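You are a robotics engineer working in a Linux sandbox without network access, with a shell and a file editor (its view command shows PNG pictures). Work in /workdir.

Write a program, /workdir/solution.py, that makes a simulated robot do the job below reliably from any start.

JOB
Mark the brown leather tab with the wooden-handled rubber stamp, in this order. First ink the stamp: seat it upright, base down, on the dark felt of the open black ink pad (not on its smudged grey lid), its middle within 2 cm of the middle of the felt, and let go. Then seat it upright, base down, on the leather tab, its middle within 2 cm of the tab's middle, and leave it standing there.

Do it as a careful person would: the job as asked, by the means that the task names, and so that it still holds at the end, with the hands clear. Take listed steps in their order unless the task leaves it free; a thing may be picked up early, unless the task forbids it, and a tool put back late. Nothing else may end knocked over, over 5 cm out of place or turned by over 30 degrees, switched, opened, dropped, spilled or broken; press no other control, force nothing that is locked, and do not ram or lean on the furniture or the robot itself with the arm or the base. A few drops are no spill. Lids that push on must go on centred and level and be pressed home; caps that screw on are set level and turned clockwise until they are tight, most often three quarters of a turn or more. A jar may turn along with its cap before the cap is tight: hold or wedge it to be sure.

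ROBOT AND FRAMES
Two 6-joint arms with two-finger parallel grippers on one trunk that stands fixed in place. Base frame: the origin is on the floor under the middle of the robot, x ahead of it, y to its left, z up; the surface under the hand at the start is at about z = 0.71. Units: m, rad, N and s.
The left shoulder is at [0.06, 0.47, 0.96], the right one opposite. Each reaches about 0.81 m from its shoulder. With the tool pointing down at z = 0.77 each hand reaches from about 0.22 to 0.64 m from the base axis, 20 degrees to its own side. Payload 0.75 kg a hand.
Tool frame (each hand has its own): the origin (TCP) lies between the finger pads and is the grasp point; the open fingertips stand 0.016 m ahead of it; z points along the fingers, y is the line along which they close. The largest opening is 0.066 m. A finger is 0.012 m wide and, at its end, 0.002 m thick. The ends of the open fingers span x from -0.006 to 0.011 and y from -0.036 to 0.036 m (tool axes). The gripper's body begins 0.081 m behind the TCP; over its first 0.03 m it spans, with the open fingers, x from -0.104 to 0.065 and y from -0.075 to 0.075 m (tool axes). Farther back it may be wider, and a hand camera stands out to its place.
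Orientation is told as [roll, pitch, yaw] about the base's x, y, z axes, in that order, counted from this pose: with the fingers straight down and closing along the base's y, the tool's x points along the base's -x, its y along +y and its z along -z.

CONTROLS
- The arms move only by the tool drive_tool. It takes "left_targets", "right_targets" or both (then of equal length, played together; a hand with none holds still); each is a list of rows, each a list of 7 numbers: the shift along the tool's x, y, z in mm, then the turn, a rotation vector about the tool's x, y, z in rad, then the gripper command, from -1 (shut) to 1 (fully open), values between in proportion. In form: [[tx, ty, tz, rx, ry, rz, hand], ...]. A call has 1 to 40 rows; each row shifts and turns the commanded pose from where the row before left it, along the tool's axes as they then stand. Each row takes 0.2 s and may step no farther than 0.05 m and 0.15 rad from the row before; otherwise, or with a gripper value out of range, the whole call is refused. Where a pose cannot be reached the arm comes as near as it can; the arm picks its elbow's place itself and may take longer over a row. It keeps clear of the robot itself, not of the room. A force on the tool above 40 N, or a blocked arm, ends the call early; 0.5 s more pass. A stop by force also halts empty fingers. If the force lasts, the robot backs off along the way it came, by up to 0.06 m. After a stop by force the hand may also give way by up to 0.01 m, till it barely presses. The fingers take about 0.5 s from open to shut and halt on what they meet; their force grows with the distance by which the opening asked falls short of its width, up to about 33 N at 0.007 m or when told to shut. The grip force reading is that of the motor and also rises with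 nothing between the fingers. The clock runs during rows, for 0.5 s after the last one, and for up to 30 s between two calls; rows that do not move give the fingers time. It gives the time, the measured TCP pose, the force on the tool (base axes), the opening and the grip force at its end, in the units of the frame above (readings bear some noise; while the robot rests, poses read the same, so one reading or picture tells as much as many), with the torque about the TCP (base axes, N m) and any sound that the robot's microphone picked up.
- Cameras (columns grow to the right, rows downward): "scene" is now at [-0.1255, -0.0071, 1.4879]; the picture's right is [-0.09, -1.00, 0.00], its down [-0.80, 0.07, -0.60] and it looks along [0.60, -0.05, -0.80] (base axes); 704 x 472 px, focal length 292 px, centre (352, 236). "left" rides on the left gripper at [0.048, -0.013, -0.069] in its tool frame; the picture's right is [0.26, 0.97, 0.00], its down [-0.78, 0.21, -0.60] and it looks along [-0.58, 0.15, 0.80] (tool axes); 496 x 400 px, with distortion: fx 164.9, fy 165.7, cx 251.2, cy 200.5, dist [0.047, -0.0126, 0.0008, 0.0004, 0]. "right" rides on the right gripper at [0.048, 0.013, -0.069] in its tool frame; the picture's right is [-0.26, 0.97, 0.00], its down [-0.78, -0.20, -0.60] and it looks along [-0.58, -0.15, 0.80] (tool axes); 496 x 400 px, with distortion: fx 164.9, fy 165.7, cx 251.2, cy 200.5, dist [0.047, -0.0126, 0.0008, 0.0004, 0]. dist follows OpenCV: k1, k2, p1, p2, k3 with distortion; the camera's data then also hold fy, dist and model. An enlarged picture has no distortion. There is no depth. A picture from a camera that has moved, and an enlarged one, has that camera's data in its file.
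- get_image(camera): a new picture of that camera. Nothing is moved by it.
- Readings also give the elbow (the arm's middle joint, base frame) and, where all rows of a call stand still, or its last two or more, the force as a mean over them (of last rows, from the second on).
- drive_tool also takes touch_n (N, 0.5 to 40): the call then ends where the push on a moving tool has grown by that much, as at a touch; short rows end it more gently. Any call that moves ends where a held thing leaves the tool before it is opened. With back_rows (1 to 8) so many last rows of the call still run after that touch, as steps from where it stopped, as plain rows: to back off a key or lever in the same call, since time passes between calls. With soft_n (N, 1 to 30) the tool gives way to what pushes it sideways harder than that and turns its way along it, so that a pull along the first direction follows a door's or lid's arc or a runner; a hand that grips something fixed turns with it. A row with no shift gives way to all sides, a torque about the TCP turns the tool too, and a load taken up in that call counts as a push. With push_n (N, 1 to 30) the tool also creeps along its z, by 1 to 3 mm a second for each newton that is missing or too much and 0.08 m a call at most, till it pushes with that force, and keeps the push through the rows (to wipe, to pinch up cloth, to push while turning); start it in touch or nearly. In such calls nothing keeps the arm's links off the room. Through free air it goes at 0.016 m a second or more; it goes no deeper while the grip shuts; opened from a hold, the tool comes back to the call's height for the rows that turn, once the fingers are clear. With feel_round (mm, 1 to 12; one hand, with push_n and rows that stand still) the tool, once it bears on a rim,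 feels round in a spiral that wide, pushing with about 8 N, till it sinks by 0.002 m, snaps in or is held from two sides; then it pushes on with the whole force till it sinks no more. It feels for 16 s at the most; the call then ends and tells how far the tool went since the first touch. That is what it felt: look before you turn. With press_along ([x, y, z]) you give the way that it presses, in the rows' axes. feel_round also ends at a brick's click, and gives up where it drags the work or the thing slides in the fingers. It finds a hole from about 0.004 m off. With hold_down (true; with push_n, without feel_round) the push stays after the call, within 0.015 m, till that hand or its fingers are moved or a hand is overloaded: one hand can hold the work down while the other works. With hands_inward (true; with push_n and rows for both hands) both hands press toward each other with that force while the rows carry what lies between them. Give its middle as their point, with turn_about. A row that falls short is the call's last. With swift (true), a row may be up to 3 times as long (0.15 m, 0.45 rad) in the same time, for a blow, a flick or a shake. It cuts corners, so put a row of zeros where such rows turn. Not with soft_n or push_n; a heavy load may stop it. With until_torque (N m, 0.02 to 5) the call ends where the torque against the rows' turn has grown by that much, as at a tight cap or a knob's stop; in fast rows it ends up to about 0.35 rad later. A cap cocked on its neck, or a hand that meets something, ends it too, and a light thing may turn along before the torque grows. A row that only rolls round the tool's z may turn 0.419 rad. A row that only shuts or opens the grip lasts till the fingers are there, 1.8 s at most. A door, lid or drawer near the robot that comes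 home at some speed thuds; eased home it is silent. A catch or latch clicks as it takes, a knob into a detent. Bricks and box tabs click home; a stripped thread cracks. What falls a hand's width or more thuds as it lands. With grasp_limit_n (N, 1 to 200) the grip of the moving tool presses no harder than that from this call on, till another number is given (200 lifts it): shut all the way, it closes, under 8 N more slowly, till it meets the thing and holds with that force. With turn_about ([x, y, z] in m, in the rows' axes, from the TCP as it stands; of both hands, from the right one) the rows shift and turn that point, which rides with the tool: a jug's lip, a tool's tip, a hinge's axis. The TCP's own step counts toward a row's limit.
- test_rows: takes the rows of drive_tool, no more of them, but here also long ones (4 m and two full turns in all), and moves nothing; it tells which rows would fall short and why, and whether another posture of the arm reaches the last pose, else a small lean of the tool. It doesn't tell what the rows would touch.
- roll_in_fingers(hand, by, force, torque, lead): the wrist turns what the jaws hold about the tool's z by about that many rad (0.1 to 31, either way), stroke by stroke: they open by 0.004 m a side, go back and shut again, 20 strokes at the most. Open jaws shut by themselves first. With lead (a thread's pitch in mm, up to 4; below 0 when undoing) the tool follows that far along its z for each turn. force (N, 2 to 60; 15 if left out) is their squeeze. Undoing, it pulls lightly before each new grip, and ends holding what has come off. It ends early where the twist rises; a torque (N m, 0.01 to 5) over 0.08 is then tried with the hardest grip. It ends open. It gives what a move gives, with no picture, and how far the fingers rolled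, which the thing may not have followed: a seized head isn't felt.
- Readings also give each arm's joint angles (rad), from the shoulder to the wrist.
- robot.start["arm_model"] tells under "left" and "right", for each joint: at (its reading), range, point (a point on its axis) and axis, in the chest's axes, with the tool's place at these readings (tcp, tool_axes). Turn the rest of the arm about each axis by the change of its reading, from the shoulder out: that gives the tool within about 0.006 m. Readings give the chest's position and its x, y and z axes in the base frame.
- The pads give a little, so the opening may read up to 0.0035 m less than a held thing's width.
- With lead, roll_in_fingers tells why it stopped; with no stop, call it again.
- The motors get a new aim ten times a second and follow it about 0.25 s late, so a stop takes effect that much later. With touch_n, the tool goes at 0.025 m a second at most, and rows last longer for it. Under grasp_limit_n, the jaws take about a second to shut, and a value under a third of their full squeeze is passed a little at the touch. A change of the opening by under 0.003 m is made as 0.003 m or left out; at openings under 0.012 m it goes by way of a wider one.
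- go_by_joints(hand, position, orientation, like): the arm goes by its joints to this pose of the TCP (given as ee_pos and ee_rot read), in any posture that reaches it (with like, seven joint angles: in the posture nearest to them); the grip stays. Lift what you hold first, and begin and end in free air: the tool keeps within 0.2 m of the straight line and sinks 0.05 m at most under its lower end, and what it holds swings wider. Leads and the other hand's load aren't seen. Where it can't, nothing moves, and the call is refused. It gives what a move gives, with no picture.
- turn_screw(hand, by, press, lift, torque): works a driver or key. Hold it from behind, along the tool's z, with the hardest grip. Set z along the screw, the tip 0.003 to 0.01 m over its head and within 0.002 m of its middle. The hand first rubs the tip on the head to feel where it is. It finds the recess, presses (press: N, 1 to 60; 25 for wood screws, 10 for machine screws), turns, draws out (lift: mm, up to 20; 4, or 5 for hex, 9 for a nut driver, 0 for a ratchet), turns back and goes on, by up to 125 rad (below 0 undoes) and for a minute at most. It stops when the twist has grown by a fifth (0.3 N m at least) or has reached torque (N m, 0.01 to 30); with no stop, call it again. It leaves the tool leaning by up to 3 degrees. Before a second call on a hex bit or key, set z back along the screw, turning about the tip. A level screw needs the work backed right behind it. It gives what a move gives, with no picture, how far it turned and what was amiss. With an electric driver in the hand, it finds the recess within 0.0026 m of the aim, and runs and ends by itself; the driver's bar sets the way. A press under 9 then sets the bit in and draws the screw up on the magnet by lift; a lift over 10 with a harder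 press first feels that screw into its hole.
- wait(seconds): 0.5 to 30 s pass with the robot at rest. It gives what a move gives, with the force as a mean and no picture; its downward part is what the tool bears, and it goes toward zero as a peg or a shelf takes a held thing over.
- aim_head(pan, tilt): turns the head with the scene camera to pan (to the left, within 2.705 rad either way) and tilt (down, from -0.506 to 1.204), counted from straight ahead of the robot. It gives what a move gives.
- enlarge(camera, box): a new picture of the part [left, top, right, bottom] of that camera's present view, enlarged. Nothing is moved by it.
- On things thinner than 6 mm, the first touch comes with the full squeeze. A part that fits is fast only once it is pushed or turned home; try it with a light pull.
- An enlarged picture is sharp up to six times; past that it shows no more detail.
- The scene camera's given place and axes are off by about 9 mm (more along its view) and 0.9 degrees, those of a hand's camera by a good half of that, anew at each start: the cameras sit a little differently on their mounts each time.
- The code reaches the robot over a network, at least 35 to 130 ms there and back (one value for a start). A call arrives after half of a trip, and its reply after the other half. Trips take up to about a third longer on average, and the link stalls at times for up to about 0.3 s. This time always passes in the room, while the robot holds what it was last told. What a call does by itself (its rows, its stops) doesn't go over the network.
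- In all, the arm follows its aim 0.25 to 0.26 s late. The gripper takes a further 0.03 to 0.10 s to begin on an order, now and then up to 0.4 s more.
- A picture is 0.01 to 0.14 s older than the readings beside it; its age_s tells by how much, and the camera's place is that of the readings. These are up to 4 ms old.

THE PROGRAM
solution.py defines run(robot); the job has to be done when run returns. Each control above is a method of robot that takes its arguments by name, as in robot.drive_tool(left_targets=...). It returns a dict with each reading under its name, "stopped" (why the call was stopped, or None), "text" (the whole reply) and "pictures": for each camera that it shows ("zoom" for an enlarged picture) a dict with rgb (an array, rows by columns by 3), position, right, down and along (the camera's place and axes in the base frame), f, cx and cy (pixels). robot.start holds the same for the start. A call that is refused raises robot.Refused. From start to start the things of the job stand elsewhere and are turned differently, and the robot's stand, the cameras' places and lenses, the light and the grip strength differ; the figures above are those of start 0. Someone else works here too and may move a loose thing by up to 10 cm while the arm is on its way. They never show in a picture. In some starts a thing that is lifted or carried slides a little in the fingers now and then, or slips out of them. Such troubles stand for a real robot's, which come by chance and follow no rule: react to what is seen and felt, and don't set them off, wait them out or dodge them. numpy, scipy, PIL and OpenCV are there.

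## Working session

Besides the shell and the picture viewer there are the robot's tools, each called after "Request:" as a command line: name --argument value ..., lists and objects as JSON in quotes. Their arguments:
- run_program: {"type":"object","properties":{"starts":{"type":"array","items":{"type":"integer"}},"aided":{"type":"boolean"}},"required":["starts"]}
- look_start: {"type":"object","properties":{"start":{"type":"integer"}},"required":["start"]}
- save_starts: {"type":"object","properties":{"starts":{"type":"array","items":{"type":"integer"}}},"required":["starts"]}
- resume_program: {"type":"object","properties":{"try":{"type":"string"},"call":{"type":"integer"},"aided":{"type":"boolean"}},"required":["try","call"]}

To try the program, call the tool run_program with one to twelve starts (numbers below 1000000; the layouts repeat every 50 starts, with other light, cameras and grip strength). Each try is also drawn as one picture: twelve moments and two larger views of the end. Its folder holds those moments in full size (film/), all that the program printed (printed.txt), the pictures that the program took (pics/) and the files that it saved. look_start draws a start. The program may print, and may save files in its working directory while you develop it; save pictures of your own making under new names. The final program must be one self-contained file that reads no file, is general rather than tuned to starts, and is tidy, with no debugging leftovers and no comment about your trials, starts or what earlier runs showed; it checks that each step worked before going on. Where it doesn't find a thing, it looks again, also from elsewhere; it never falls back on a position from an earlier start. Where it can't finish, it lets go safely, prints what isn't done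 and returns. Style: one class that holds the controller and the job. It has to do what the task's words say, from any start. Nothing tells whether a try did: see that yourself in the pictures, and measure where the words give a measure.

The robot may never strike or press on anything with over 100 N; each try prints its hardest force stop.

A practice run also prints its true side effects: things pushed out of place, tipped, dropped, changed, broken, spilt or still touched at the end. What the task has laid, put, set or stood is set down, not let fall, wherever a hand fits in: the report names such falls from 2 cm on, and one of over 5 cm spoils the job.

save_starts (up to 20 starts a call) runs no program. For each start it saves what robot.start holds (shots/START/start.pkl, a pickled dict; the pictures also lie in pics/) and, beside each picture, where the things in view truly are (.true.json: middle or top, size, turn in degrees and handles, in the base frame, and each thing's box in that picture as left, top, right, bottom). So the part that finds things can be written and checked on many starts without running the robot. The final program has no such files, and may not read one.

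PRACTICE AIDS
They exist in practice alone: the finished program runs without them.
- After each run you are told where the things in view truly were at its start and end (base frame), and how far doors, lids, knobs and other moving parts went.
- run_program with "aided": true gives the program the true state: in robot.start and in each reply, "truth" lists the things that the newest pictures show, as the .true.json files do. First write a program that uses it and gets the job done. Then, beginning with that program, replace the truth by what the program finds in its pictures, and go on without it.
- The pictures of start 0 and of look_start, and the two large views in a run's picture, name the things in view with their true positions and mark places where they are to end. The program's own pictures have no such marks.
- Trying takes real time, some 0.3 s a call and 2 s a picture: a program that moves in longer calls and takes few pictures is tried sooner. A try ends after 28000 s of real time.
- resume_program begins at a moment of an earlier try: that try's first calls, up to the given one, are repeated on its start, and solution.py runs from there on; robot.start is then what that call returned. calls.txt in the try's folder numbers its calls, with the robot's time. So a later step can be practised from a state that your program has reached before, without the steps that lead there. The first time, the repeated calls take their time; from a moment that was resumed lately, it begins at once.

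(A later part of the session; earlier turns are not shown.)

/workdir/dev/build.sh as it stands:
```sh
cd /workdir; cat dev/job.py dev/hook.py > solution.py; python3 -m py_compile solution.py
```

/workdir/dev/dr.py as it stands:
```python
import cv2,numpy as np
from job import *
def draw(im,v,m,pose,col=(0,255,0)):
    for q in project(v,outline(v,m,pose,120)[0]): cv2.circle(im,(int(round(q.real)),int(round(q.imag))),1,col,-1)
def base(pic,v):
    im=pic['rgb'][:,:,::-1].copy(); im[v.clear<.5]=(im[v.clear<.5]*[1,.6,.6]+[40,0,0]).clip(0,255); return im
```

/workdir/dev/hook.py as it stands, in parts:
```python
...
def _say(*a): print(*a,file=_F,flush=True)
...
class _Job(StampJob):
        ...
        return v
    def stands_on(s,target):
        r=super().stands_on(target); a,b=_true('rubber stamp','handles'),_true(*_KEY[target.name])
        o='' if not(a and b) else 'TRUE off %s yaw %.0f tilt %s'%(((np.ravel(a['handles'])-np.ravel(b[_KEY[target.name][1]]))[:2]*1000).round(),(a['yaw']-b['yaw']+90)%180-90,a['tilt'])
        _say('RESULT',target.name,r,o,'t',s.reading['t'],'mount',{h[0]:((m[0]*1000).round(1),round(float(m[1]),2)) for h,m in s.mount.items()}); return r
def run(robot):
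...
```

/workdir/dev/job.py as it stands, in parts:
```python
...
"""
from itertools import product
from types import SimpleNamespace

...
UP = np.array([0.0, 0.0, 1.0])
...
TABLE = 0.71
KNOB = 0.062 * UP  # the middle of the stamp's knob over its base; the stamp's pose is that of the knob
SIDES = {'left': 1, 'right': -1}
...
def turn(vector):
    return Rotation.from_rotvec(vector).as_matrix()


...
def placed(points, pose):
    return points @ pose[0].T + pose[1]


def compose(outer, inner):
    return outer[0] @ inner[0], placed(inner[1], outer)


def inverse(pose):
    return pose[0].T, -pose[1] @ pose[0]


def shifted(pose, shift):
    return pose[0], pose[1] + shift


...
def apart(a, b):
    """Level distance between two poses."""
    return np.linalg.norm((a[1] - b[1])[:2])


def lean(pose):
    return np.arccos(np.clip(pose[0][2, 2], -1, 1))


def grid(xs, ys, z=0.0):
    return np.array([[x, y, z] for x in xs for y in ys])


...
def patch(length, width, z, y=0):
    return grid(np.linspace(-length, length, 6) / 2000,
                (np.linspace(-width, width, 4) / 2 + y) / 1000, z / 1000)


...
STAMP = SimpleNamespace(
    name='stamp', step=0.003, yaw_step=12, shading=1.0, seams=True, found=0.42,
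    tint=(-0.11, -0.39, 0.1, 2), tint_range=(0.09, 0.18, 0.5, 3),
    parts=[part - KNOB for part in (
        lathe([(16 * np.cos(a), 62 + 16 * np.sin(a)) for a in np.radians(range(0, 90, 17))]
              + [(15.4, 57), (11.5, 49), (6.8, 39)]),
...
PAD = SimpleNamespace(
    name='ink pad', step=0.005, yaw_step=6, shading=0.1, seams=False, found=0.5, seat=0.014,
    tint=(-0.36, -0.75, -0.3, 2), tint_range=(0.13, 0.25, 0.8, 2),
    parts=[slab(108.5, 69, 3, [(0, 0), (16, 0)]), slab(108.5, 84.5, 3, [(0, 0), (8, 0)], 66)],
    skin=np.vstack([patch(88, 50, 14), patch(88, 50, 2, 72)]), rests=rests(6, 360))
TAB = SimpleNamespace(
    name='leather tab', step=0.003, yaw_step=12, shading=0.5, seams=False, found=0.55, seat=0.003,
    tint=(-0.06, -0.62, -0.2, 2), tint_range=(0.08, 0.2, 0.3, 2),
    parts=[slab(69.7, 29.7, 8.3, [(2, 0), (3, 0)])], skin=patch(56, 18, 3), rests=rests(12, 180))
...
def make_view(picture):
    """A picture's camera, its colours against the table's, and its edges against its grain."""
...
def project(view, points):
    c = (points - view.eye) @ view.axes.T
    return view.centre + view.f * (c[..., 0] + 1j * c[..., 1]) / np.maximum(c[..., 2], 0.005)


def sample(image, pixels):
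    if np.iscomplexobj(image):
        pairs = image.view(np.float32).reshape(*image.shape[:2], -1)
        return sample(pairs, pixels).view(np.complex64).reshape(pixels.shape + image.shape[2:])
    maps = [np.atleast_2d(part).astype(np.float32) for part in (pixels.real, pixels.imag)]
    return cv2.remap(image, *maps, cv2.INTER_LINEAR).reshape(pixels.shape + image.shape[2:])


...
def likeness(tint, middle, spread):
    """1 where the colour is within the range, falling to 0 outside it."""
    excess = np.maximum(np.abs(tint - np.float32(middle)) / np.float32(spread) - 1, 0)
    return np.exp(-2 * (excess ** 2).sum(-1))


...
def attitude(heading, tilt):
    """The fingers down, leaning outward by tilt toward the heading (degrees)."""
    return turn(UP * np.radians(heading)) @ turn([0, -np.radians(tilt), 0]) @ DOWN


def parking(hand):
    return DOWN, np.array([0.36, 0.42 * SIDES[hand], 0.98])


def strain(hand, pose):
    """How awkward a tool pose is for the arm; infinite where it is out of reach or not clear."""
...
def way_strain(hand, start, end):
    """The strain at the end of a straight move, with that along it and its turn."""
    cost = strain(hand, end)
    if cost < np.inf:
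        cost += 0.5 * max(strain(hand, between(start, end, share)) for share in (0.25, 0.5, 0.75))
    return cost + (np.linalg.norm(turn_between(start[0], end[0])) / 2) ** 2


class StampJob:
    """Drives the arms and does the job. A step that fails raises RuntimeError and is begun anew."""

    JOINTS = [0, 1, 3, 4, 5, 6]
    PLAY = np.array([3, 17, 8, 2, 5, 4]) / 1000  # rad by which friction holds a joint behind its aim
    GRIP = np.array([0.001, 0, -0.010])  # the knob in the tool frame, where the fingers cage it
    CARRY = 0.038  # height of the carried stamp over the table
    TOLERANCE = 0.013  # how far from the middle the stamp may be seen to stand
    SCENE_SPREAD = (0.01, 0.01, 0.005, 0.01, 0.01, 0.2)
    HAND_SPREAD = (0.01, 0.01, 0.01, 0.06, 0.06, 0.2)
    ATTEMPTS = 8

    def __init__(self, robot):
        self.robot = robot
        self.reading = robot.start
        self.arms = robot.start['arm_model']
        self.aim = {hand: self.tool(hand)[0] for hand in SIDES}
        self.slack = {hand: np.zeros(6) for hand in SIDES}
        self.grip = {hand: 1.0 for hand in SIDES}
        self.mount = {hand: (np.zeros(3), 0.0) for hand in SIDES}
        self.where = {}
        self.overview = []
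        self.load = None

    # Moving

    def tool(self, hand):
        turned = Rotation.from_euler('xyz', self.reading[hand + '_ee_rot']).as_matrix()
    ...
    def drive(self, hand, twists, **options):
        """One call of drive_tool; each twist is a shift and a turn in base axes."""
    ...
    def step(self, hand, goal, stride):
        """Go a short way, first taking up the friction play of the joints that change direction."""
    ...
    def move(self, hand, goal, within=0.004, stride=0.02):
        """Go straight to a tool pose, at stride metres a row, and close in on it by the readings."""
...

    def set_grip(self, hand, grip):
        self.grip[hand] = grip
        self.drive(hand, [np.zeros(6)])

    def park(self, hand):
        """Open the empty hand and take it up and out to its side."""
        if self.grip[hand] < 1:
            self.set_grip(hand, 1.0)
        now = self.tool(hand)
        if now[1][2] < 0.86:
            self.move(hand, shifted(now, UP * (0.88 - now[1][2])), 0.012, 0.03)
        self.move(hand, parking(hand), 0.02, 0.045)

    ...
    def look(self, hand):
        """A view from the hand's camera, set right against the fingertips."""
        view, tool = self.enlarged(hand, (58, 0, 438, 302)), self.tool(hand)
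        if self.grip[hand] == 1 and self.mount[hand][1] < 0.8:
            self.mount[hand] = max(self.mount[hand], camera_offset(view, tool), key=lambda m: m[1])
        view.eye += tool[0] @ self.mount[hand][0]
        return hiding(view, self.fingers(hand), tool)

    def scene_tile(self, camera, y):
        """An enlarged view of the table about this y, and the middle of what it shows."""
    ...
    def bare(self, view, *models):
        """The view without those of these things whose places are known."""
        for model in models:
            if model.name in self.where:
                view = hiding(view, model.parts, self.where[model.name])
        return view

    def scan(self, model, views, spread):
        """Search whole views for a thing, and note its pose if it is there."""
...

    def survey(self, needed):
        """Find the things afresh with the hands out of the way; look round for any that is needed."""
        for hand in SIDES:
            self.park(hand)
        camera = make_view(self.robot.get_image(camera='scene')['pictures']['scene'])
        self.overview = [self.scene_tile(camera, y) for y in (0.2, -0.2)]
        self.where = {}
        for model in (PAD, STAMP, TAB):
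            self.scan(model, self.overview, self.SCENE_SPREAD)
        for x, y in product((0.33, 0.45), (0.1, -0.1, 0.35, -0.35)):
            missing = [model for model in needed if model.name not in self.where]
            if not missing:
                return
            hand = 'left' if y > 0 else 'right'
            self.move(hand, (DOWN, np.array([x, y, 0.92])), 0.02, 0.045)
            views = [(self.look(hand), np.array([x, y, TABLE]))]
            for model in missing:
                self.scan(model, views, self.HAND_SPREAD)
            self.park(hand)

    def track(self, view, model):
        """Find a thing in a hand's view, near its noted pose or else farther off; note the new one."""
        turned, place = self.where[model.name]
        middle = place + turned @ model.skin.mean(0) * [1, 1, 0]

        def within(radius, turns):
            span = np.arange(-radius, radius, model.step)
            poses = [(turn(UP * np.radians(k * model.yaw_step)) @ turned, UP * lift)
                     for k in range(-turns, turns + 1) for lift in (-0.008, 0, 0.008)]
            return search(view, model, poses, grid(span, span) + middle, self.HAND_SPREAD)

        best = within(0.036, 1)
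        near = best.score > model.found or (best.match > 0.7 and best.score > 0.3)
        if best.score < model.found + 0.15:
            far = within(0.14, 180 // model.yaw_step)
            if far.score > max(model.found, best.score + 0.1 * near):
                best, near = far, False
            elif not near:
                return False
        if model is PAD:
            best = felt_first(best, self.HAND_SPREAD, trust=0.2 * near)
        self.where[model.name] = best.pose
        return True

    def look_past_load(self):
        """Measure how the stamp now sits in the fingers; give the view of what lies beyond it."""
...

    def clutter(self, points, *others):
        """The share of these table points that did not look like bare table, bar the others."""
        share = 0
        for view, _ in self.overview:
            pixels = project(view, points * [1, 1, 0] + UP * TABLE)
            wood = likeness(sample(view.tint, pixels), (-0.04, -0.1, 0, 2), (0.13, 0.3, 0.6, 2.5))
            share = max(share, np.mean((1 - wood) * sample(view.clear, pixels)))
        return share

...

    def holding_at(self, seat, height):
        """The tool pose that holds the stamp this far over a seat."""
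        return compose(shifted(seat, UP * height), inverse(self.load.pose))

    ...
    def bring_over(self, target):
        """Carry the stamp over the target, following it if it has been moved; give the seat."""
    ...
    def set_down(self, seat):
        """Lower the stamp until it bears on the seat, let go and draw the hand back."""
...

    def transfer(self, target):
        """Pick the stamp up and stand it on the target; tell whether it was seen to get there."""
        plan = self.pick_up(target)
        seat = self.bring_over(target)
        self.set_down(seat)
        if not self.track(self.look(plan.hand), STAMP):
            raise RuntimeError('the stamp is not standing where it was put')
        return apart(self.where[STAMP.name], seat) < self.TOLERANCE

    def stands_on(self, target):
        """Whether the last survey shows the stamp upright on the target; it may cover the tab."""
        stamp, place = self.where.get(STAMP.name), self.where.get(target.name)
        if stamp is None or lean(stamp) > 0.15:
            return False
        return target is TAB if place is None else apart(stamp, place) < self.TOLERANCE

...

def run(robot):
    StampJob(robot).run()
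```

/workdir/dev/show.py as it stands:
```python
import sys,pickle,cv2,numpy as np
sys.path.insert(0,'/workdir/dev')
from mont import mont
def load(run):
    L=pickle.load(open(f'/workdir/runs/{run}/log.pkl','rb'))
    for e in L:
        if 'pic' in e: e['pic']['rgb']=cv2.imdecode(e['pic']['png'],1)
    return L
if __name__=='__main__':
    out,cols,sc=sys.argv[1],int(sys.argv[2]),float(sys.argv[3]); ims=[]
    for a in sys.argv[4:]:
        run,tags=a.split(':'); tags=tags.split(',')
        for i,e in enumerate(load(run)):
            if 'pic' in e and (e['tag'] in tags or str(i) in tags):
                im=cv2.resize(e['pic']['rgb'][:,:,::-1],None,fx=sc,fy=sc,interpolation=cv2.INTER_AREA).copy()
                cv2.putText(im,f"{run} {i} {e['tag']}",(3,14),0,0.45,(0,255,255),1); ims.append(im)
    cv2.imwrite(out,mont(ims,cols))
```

```bash
cd /workdir; ls shots | tr '\n' ' '; ls shots/1/pics; python3 - <<'E'
import json,glob,collections
names=collections.Counter()
for s in range(30):
    f=glob.glob(f'shots/{s}/pics/*scene*.true.json')
    if not f: continue
    t=json.load(open(f[0]))
    if s==1: print(json.dumps(t)[:1800])
    T=t if isinstance(t,list) else t.get('things',t)
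    for x in T: names[x['name']]+=1
print(names)
E
cat dev/view.py
```

```text
0 1 10 11 12 13 14 15 16 17 18 19 2 20 21 22 23 24 25 26 27 28 29 3 4 5 6 7 8 9 000_left.json
000_left.png
000_left.true.json
000_right.json
000_right.png
000_right.true.json
000_scene.json
000_scene.png
000_scene.true.json
{"time_s": 0.0, "things": [{"name": "rubber stamp", "centre": [0.356, 0.182, 0.749], "size": [0.062, 0.032, 0.078], "yaw": -90.0, "tilt": 0, "foot_top_z": [0.71, 0.788], "handles": [[0.356, 0.182, 0.771]], "box": [251, 232, 274, 254]}, {"name": "ink pad", "top": [0.421, -0.088, 0.724], "size": [0.096, 0.058], "yaw": 152.0}, {"name": "middle of the leather tab", "top": [0.269, -0.265, 0.713], "size": [0.02, 0.02], "yaw": -132.0}, {"name": "leather tab", "centre": [0.269, -0.265, 0.712], "size": [0.07, 0.03, 0.003], "yaw": 138.0, "tilt": 0, "foot_top_z": [0.71, 0.713], "box": [407, 249, 426, 270]}, {"name": "ink pad", "centre": [0.404, -0.12, 0.718], "size": [0.11, 0.144, 0.016], "yaw": 152.0, "tilt": 0, "foot_top_z": [0.71, 0.726], "box": [334, 205, 388, 247]}, {"name": "snap fastener", "centre": [0.528, -0.151, 0.712], "size": [0.013, 0.013, 0.004], "yaw": -56.0, "tilt": 0, "foot_top_z": [0.71, 0.714]}, {"name": "snap fastener", "centre": [0.539, -0.168, 0.712], "size": [0.013, 0.013, 0.004], "yaw": -53.0, "tilt": 0, "foot_top_z": [0.71, 0.714]}, {"name": "zip bag", "centre": [0.546, -0.091, 0.711], "corners": [[0.584, -0.058, 0.711], [0.525, -0.046, 0.711], [0.508, -0.129, 0.711], [0.566, -0.141, 0.711]], "top_z": 0.713, "own_corners": [[0.508, -0.129, 0.711], [0.566, -0.141, 0.711], [0.584, -0.058, 0.711], [0.525, -0.046, 0.711]], "lies_open": 1.0, "box": [335, 187, 360, 201]}, {"name": "snap tray", "centre": [0.582, 0.123, 0.734], "size": [0.285, 0.145, 0.048], "yaw": -90.0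, "tilt": 0, "foot_top_z": [0.71, 0.758], "box": [235, 164, 325, 206]}]}
Counter({'zip bag': 115, 'snap fastener': 108, 'ink pad': 60, 'rubber stamp': 30, 'middle of the leather tab': 30, 'leather tab': 30, 'snap tray': 27, 'shank button': 16, 'shirt button': 9, 'bag wad': 7})
import sys; sys.path.insert(0,'/workdir/dev')
from show import load,mont
from dr import *
M={m.name:m for m in(STAMP,PAD,TAB)}; COL={'stamp':(255,255,0),'ink pad':(0,255,0),'leather tab':(0,0,255)}
def tool(r,h): return Rotation.from_euler('xyz',r[h+'_ee_rot']).as_matrix()@DOWN,np.array(r[h+'_ee_pos'])
def getview(e,mount=None):
    v=make_view(e['pic']); h=e['cam']
    if h=='scene': return hiding(v,[DECK])
    T=tool(e['r'],h); v.eye+=T[0]@(mount or e['mount'])[h][0]; F=FINGER+[0,(e['r'][h+'_opening']-.066)/2,0]
    return hiding(v,[F,F*[1,-1,1]],T)
if __name__=='__main__':
    cols,sc=int(sys.argv[1]),float(sys.argv[2]); ims=[]
    for a in sys.argv[3:]:
        run,idx=a.split(':'); L=load(run); I=[]
        for k in idx.split(','):
            I+=list(range(int(k.split('-')[0]),int(k.split('-')[-1])+1))
        for i in I:
            if i>=len(L): continue
            e=L[i]; v=getview(e,L[min(i+1,len(L)-1)]['mount']); im=e['pic']['rgb'][:,:,::-1].copy()
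            for n,pose,s in e['fits']:
                if s>.3:
                    draw(im,v,M[n],pose,COL[n]); q=project(v,pose[1]); cv2.putText(im,'%.2f'%s,(int(np.clip(q.real+30,0,440)),int(np.clip(q.imag,20,380))),0,.6,COL[n],2)
            im=cv2.resize(im,None,fx=sc*496/im.shape[1],fy=sc*496/im.shape[1],interpolation=cv2.INTER_AREA); cv2.putText(im,f"{run} {i}",(3,14),0,0.45,(0,255,255),1)
            H=int(round(394*sc)); im=np.pad(im,((0,max(0,H-im.shape[0])),(0,0),(0,0)))[:H]; ims.append(im)
    cv2.imwrite('/workdir/dev/m1.png',mont(ims,cols))
```

```bash
cd /workdir; cat > dev/lay.py <<'E'
import json,glob,numpy as np,cv2
ims=[]
for s in range(30):
    T=json.load(open(f'shots/{s}/pics/000_scene.true.json'))['things']
    im=np.full((210,330,3),255,np.uint8)
    P=lambda x,y:(int(165-y*300),int(250-x*300))
    for t in T:
        if 'centre' not in t: continue
        if 'corners' in t: c=np.array(t['corners'])[:,:2]
        else:
            a=np.radians(t['yaw']); R=np.array([[np.cos(a),-np.sin(a)],[np.sin(a),np.cos(a)]])
            c=np.array([[1,1],[1,-1],[-1,-1],[-1,1]])*np.array(t['size'][:2])/2@R.T+t['centre'][:2]
        col={'rubber stamp':(0,0,255),'ink pad':(0,0,0),'leather tab':(0,120,200),'snap tray':(255,0,0),'bag wad':(0,180,0)}.get(t['name'],(190,190,190))
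        cv2.polylines(im,[np.array([P(*q) for q in c])],True,col,1)
        if t['name']=='bag wad' and s<30: print(s,t['size'],t['foot_top_z'])
    g=lambda n,k:[t[k] for t in T if t['name']==n and k in t][0]
    cv2.polylines(im,[np.array([P(*g('rubber stamp','centre')[:2]),P(*g('ink pad','top')[:2]),P(*g('leather tab','centre')[:2])])],False,(255,0,255),1)
    cv2.putText(im,str(s),(3,15),0,.5,(0,0,0)); cv2.rectangle(im,(0,0),(329,209),(0,0,0)); ims.append(im)
cv2.imwrite('dev/m1.png',np.vstack([np.hstack(ims[i*5:i*5+5]) for i in range(6)]))
E
python3 dev/lay.py
```

```text
2 [0.067, 0.086, 0.024] [0.714, 0.738]
4 [0.067, 0.086, 0.024] [0.714, 0.738]
8 [0.067, 0.086, 0.024] [0.714, 0.738]
15 [0.067, 0.086, 0.024] [0.714, 0.738]
17 [0.067, 0.086, 0.024] [0.714, 0.738]
24 [0.067, 0.086, 0.024] [0.714, 0.738]
28 [0.067, 0.086, 0.024] [0.714, 0.738]
```

View /workdir/dev/m1.png

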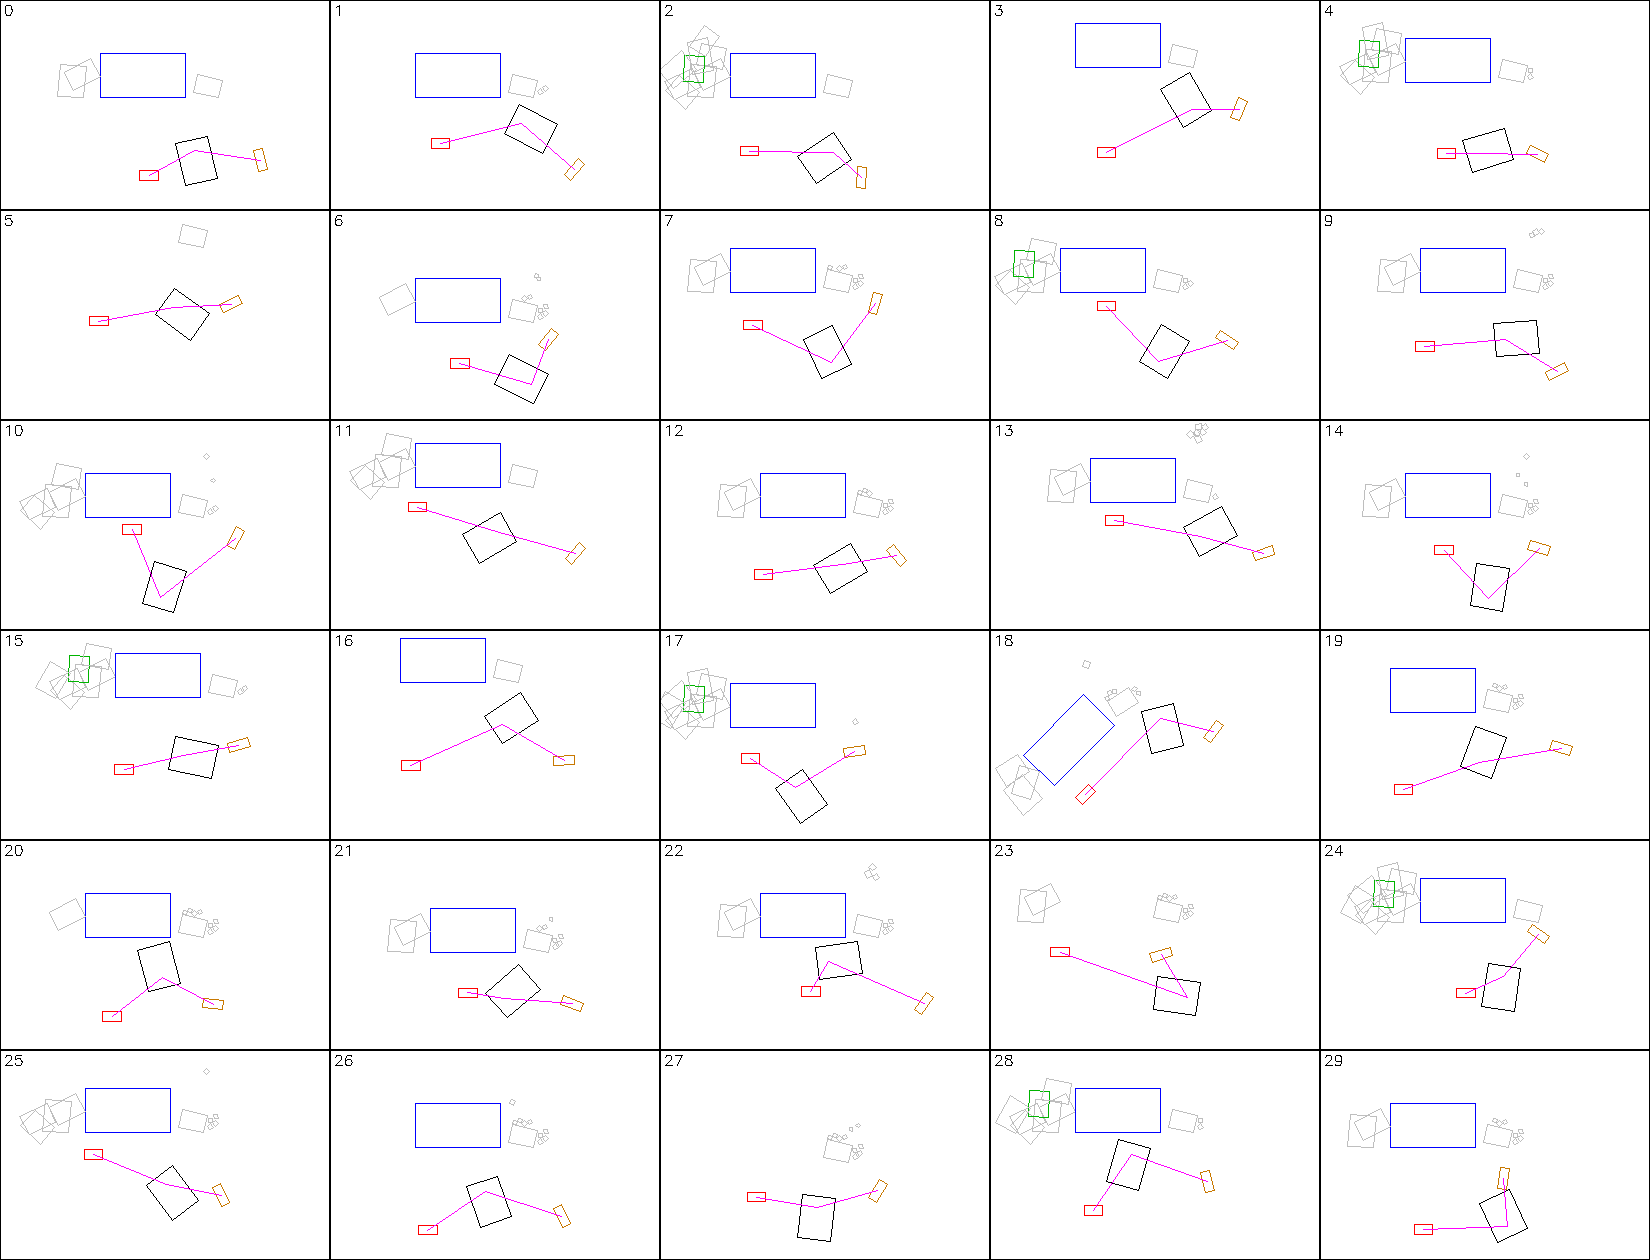

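```bash
cd /workdir; cp dev/job.py dev/job_v1.py; python3 - <<'E'
s=open('dev/job.py').read()
def rep(a,b,n=1):
    global s
    assert s.count(a)==n,(a,s.count(a))
    s=s.replace(a,b)
def block(start,end,new):
    global s
    i=s.index(start); j=s.index(end,i)
    s=s[:i]+new+s[j:]

rep('''def grid(xs, ys, z=0.0):''','''def lies(stamp):
    return lean(stamp) > 0.7


def hanging(stamp, hinge):
    """The pose that a lying stamp swings to when its knob is lifted on a level hinge.

    Friction in the hinge stops it a little short of upright.
    """
    axis = stamp[0][:, 2]
    angle = np.arctan2(np.cross(axis, UP) @ hinge, axis @ UP)
    return turn(hinge * (angle - 0.25 * np.sign(angle))) @ stamp[0], stamp[1]


def grid(xs, ys, z=0.0):''')
rep('''    GRIP = np.array([0.001, 0, -0.010])  # the knob in the tool frame, where the fingers cage it
''','''    CAGED = np.array([0.001, 0, -0.010])  # the knob in the tool frame, deep between the fingers
    PINCHED = np.array([0.001, 0, 0.004])  # the same for a lying stamp, the tips clear of the table
    MIDDLE = np.array([0.34, 0, TABLE])  # where both hands reach well
    LOOKOUTS = ((0.30, 0.15, 0), (0.30, 0.42, -75), (0.30, 0.15, -75), (0.36, 0.38, 0))
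''')
rep("    ATTEMPTS = 8\n","    ATTEMPTS = 14\n")
rep('''        self.load = None

    # Moving''','''        self.load = None
        self.choice = None
        self.failed = []

    # Moving''')
block("    def set_grip(","    def park(",'''    def set_grip(self, hand, grip, force=200):
        self.grip[hand] = grip
        self.drive(hand, [np.zeros(6)] * (8 if force < 8 else 1), grasp_limit_n=force)

''')
block("    def survey(","    def track(",'''    def survey(self):
        """Find the things afresh with the scene camera, the hands out of the way."""
        for hand in SIDES:
            self.park(hand)
        camera = make_view(self.robot.get_image(camera='scene')['pictures']['scene'])
        tiles = [self.scene_tile(camera, y) for y in (0.2, -0.2)]
        self.where = {}
        for model in (PAD, STAMP, TAB):
            self.scan(model, tiles, self.SCENE_SPREAD)
        self.overview = [self.bare(view, PAD, STAMP, TAB) for view, _ in tiles]

    def look_round(self, target):
        """Seek the stamp and the target with the hands' cameras if the survey missed them."""
        for (x, y, heading), hand in product(self.LOOKOUTS, SIDES):
            missing = [model for model in (STAMP, target) if model.name not in self.where]
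            if not missing:
                return
            turned, place = attitude(heading * SIDES[hand], 0), np.array([x, y * SIDES[hand], TABLE])
            self.move(hand, (turned, place + UP * 0.21), 0.02, 0.045)
            views = [(self.look(hand), place - 0.12 * turned[:, 0])]
            for model in missing:
                self.scan(model, views, self.HAND_SPREAD)
            self.park(hand)
        if target is TAB and STAMP.name in self.where:
            # A tab that shows nowhere may lie under the stamp; it is seen once that is lifted.
            self.where.setdefault(TAB.name, shifted(self.where[STAMP.name], -KNOB))
        for model in (STAMP, target):
            if model.name not in self.where:
                raise RuntimeError(f'the {model.name} was not found')

''')
block("    def clutter(","    def holding_at(",'''    def reconcile(self, error):
        """Shift what the scene camera saw by its error against a hand's camera."""
        for view in self.overview:
            view.eye = view.eye + error
        for name in set(self.where) - {STAMP.name}:
            self.where[name] = shifted(self.where[name], error)

    def clutter(self, points):
        """The share of these table points at which the survey showed something strange."""
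        shares = []
        for view in self.overview:
            pixels = project(view, points * [1, 1, 0] + UP * TABLE)
            wood = likeness(sample(view.tint, pixels), (-0.04, -0.1, 0, 2), (0.13, 0.3, 0.6, 2.5))
            shares.append(np.mean((1 - wood) * sample(view.clear, pixels)))
        return max(shares)

    # Planning

    def seats(self, target):
        """The two poses in which the stamp stands squarely on the middle of the target."""
        return [compose(self.where[target.name], (turn(UP * yaw), UP * target.seat + KNOB))
                for yaw in (0, np.pi)]

    def free_seats(self, near):
        """Poses of the stamp standing on bare table, as near as may be to a point."""
        taken = [placed(model.skin, self.where[model.name])
                 for model in (PAD, TAB) if model.name in self.where]

        def cost(spot):
            crowded = any(np.linalg.norm(points - spot, axis=1).min() < 0.07 for points in taken)
            return np.linalg.norm(spot - near) + crowded + self.clutter(spot + patch(110, 110, 0))

        spot = min(grid(np.arange(0.29, 0.5, 0.02), np.arange(-0.4, 0.41, 0.02), TABLE), key=cost)
        return [(turn(UP * yaw), spot + KNOB) for yaw in np.arange(8) * np.pi / 4]

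    def hold(self):
        return self.PINCHED if lies(self.where[STAMP.name]) else self.CAGED

    def grip_pose(self, turned, standoff=0.0):
        return turned, self.where[STAMP.name][1] - turned @ (self.hold() + UP * standoff)

    def choose_grip(self, seats):
        """The hand and tool attitude that take the stamp to one of the seats most easily, or None."""
        stamp, options = self.where[STAMP.name], []
        for choice in product(SIDES, range(-150, 151, 15), range(0, 57, 8)):
            hand, heading, tilt = choice
            turned = attitude(heading, tilt)
            grip, askew = self.grip_pose(turned), abs(turned[:, 1] @ stamp[0][:, 2])
            cost = strain(hand, grip)
            if cost == np.inf or askew > 0.5:
                continue
            cost += 0.5 * way_strain(hand, parking(hand), self.grip_pose(turned, 0.08))
            cost += (tilt / 17) ** 2 + lies(stamp) * (askew / 0.15) ** 2 - 2 * (choice == self.choice)
            cost += 1.5 * sum(hand == old[0] and abs(heading - old[1]) <= 15 for old in self.failed)
            cost += 6 * self.clutter(placed(grid((-0.015, 0, 0.015), (-0.05, -0.04, 0.04, 0.05)), grip))
            held = compose(inverse(hanging(stamp, turned[:, 1]) if lies(stamp) else stamp), grip)
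            for seat in seats:
                place = compose(seat, held)
                way = way_strain(hand, shifted(grip, UP * self.CARRY), shifted(place, UP * self.CARRY))
                options.append(SimpleNamespace(cost=cost + way + 0.5 * strain(hand, place), hand=hand,
                                               choice=choice, turned=turned, seat=seat))
        return min((o for o in options if o.cost < np.inf), key=lambda o: o.cost, default=None)

    def plan(self, target):
        """A grip that serves for the target, else one for a free spot, to take the stamp anew there."""
        stamp = self.where[STAMP.name]
        direct = None if lies(stamp) else self.choose_grip(self.seats(target))
        plan = direct or self.choose_grip(self.free_seats(stamp[1] if lies(stamp) else self.MIDDLE))
        if plan is None:
            raise RuntimeError('the stamp is out of reach')
        plan.direct, self.choice = plan is direct, plan.choice
        return plan

    # The job

    def hover(self, target):
        """Bring a hand over the stamp and find it with that hand's camera; give the plan."""
        plan = self.plan(target)
        for _ in range(4):
            before = self.where[STAMP.name]
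            self.move(plan.hand, self.grip_pose(plan.turned, 0.08), 0.008, 0.04)
            if not self.track(self.look(plan.hand), STAMP):
                raise RuntimeError('the stamp is no longer where it was seen')
            error = (self.where[STAMP.name][1] - before[1]) * [1, 1, 0]
            if np.linalg.norm(error) < 0.055:
                self.reconcile(error)
            old, plan = plan, self.plan(target)
            if plan.hand != old.hand:
                self.park(old.hand)
            elif plan.choice == old.choice and np.linalg.norm(error) < 0.025:
                return plan
        raise RuntimeError('the hand did not settle over the stamp')

    def home_in(self, plan):
        """Set the open fingers round the knob, guided by the hand's camera."""
        for standoff in (0.035, 0, 0, 0, 0):
            before = self.where[STAMP.name]
            self.move(plan.hand, self.grip_pose(plan.turned, standoff), 0.004 if standoff else 0.002,
                      0.015)
            seen = self.track(self.look(plan.hand), STAMP)
            if not seen or apart(before, self.where[STAMP.name]) > 0.02:
                raise RuntimeError('the stamp moved as the hand came down')
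            miss = np.abs(placed(self.where[STAMP.name][1], inverse(self.tool(plan.hand))) - self.hold())
            if (miss < [0.003, 0.0025, 0.0035]).all():
                return
        if miss.max() > 0.007:
            raise RuntimeError('the fingers could not be set round the knob')

    def lift(self, plan):
        """Grip the knob and lift. A lying stamp is held so lightly that it swings upright."""
        hand, stamp, tool = plan.hand, self.where[STAMP.name], self.tool(plan.hand)
        fallen = lies(stamp)
        self.set_grip(hand, -1.0, 2 if fallen else 200)
        opening = self.reading[hand + '_opening']
        if not 0.02 < opening < 0.035:
            raise RuntimeError('the fingers did not close on the knob')
        turned, knob = compose(inverse(tool), hanging(stamp, tool[0][:, 1]) if fallen else stamp)
        self.load = SimpleNamespace(hand=hand, pose=(turned, knob * [1, 0, 1]), opening=opening,
                                    home=plan.seat if fallen else stamp)
        rise = max(TABLE + self.CARRY + KNOB[2] - stamp[1][2], 0.025)
        self.move(hand, shifted(self.tool(hand), UP * rise), 0.005, 0.006 if fallen else 0.012)
        if fallen:
            self.set_grip(hand, -1.0)

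''')
block("    def transfer(","def run(robot):",'''    def stand_at(self, seat):
        """Carry the stamp to a seat that needs no looking for, and set it down."""
        self.look_past_load()
        self.move(self.load.hand, self.holding_at(seat, 0.03), 0.005)
        self.set_down(seat)

    def transfer(self, target):
        """Take the stamp to the target, or a stage nearer; tell whether it was seen to stand there."""
        plan = self.hover(target)
        self.home_in(plan)
        self.lift(plan)
        if not plan.direct:
            self.stand_at(plan.seat)
            return False
        seat = self.bring_over(target)
        self.set_down(seat)
        if not self.track(self.look(plan.hand), STAMP):
            raise RuntimeError('the stamp is not standing where it was put')
        stamp = self.where[STAMP.name]
        return apart(stamp, seat) < self.TOLERANCE and lean(stamp) < 0.25

    def shown_off(self, target):
        """Whether the survey shows the stamp fallen or off the target's middle; it may hide the tab."""
        stamp, place = self.where.get(STAMP.name), self.where.get(target.name)
        if stamp is None:
            return False
        return lies(stamp) or (place is not None and apart(stamp, place) > self.TOLERANCE + 0.003)

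    def stand_clear(self):
        """Set down a stamp that is still held and take both hands away, as far as that goes."""
        with suppress(RuntimeError, self.robot.Refused):
            if self.load:
                self.stand_at(self.load.home)
        self.load = None
        for hand in SIDES:
            with suppress(RuntimeError, self.robot.Refused):
                self.park(hand)

    def run(self):
        steps, seated = [PAD, TAB], False
        self.robot.aim_head(pan=0.0, tilt=0.97)
        for _ in range(self.ATTEMPTS):
            try:
                if self.load:
                    self.stand_at(self.load.home)
                self.survey()
                if seated and not self.shown_off(steps[0]):
                    print(f'The stamp stands on the {steps.pop(0).name}.')
                    if not steps:
                        return
                    self.failed = []
                seated, self.choice = False, None
                self.look_round(steps[0])
                if lies(self.where[STAMP.name]):
                    steps = [PAD, TAB]  # standing it up on the table spends its ink
                seated = self.transfer(steps[0])
            except (RuntimeError, self.robot.Refused) as trouble:
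                print(f'Beginning the step anew: {trouble}.')
                if self.choice:
                    self.failed.append(self.choice)
        self.stand_clear()
        print('Not done: seating the stamp on the', ' and on the '.join(step.name for step in steps))


''')
rep("from itertools import product\n","from contextlib import suppress\nfrom itertools import product\n")
open('dev/job.py','w').write(s)

h=open('dev/hook.py').read()
h=h.replace("def stands_on(s,target):\n        r=super().stands_on(target);","def shown_off(s,target):\n        r=super().shown_off(target);")
h=h.replace("_say('RESULT',target.name,r,o,","_say('RESULT',target.name,not r,o,'seen',[round(apart(s.where['stamp'],s.where[target.name])*1000) if 'stamp' in s.where and target.name in s.where else sorted(s.where)],")
open('dev/hook.py','w').write(h)
E
sh dev/build.sh; cat dev/dr.py | head -30
cat > dev/plans.py <<'E'
import sys,json,time; sys.path.insert(0,'/workdir/dev')
from job import *
j=StampJob.__new__(StampJob); j.failed=[]; j.clutter=lambda p:0
for s in range(30):
    T=json.load(open(f'/workdir/shots/{s}/pics/000_scene.true.json'))['things']
    g=lambda n,k:[t for t in T if t['name']==n and k in t][0]
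    P=lambda t,k,z:(turn(UP*np.radians(t['yaw'])),np.r_[t[k][:2],z])
    j.where={'stamp':P(g('rubber stamp','centre'),'centre',.772),'ink pad':P(g('ink pad','top'),'top',.71),'leather tab':P(g('leather tab','centre'),'centre',.71)}
    j.choice=None; t0=time.time(); a=j.plan(PAD); t1=time.time()-t0
    j.where['stamp']=j.seats(PAD)[0]; j.choice=None; b=j.plan(TAB)
    print(s,a.choice,'%.1f'%a.cost,a.direct,'|',b.choice,'%.1f'%b.cost,b.direct,'%.1fs'%t1)
E
OMP_NUM_THREADS=1 python3 dev/plans.py
```

```text
import cv2,numpy as np
from job import *
def draw(im,v,m,pose,col=(0,255,0)):
    for q in project(v,outline(v,m,pose,120)[0]): cv2.circle(im,(int(round(q.real)),int(round(q.imag))),1,col,-1)
def base(pic,v):
    im=pic['rgb'][:,:,::-1].copy(); im[v.clear<.5]=(im[v.clear<.5]*[1,.6,.6]+[40,0,0]).clip(0,255); return im
0 ('right', 60, 0) 4.1 True | ('right', 75, 0) 1.8 True 0.1s
1 ('left', -120, 24) 9.8 True | ('right', 75, 0) 1.3 True 0.1s
2 ('left', -15, 0) 1.9 True | ('right', 15, 16) 8.3 True 0.1s
3 ('right', 60, 32) 8.7 True | ('right', 15, 0) 0.5 True 0.1s
4 ('left', -15, 0) 0.9 True | ('right', 30, 8) 1.3 True 0.2s
5 ('left', -90, 24) 9.3 True | ('right', 45, 16) 2.9 True 0.1s
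6 ('right', 75, 24) 7.2 True | ('right', 60, 0) 2.0 True 0.1s
7 ('left', -60, 8) 1.0 True | ('right', 15, 8) 1.3 True 0.1s
8 ('left', -30, 8) 0.3 True | ('right', 45, 0) 0.2 True 0.2s
9 ('left', 15, 16) 6.9 True | ('right', 75, 0) 1.0 True 0.1s
10 ('left', -45, 0) 6.0 True | ('right', 60, 0) 6.0 True 0.1s
11 ('left', 0, 16) 3.7 True | ('right', 60, 8) 3.9 True 0.1s
12 ('left', 0, 16) 6.2 True | ('right', 30, 0) 0.2 True 0.1s
13 ('left', 15, 56) 26.4 True | ('right', -15, 0) 1.6 True 0.1s
14 ('left', -135, 8) 6.9 True | ('right', 120, 8) 6.9 True 0.1s
15 ('left', -120, 24) 7.5 True | ('right', 60, 0) 0.9 True 0.1s
16 ('left', 30, 32) 12.6 True | ('right', 30, 16) 5.7 True 0.1s
17 ('left', -60, 0) 0.6 True | ('right', 60, 16) 2.5 True 0.1s
18 ('left', -45, 0) 0.6 False | ('right', 30, 24) 6.0 True 0.3s
19 ('left', -30, 0) 1.6 True | ('right', 45, 8) 1.6 True 0.1s
20 ('left', -60, 0) 4.6 True | ('right', 75, 8) 1.6 True 0.0s
21 ('left', -30, 8) 0.8 True | ('right', 30, 0) 0.6 True 0.2s
22 ('right', 105, 16) 3.2 True | ('right', 45, 8) 4.4 True 0.2s
23 ('left', 30, 16) 5.9 True | ('right', 90, 8) 3.1 True 0.1s
24 ('right', 60, 16) 1.2 True | ('right', 60, 8) 0.4 True 0.2s
25 ('left', -60, 8) 1.6 True | ('right', 15, 8) 2.3 True 0.1s
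26 ('left', -135, 24) 11.8 True | ('right', 15, 8) 4.4 True 0.0s
27 ('left', -45, 0) 0.1 True | ('right', 30, 8) 1.7 True 0.1s
28 ('left', -30, 8) 2.1 True | ('right', 45, 32) 10.9 True 0.1s
29 ('left', -150, 24) 13.0 True | ('right', 60, 0) 4.3 True 0.0s
```

```bash
cd /workdir; sed -i 's/range(0, 57, 8)/range(0, 41, 8)/' dev/job.py; sh dev/build.sh; cat > dev/sum.sh <<'E'
for d in "$@"; do echo "== $d"; grep -hE "RESULT|TRUE MOVE|STOP|Error|Trace" runs/$d/trace.txt | sed 's/ mount.*//' | cut -c1-170; grep -h "anew" runs/$d/printed.txt; done
E
```

```text
(no output)
```

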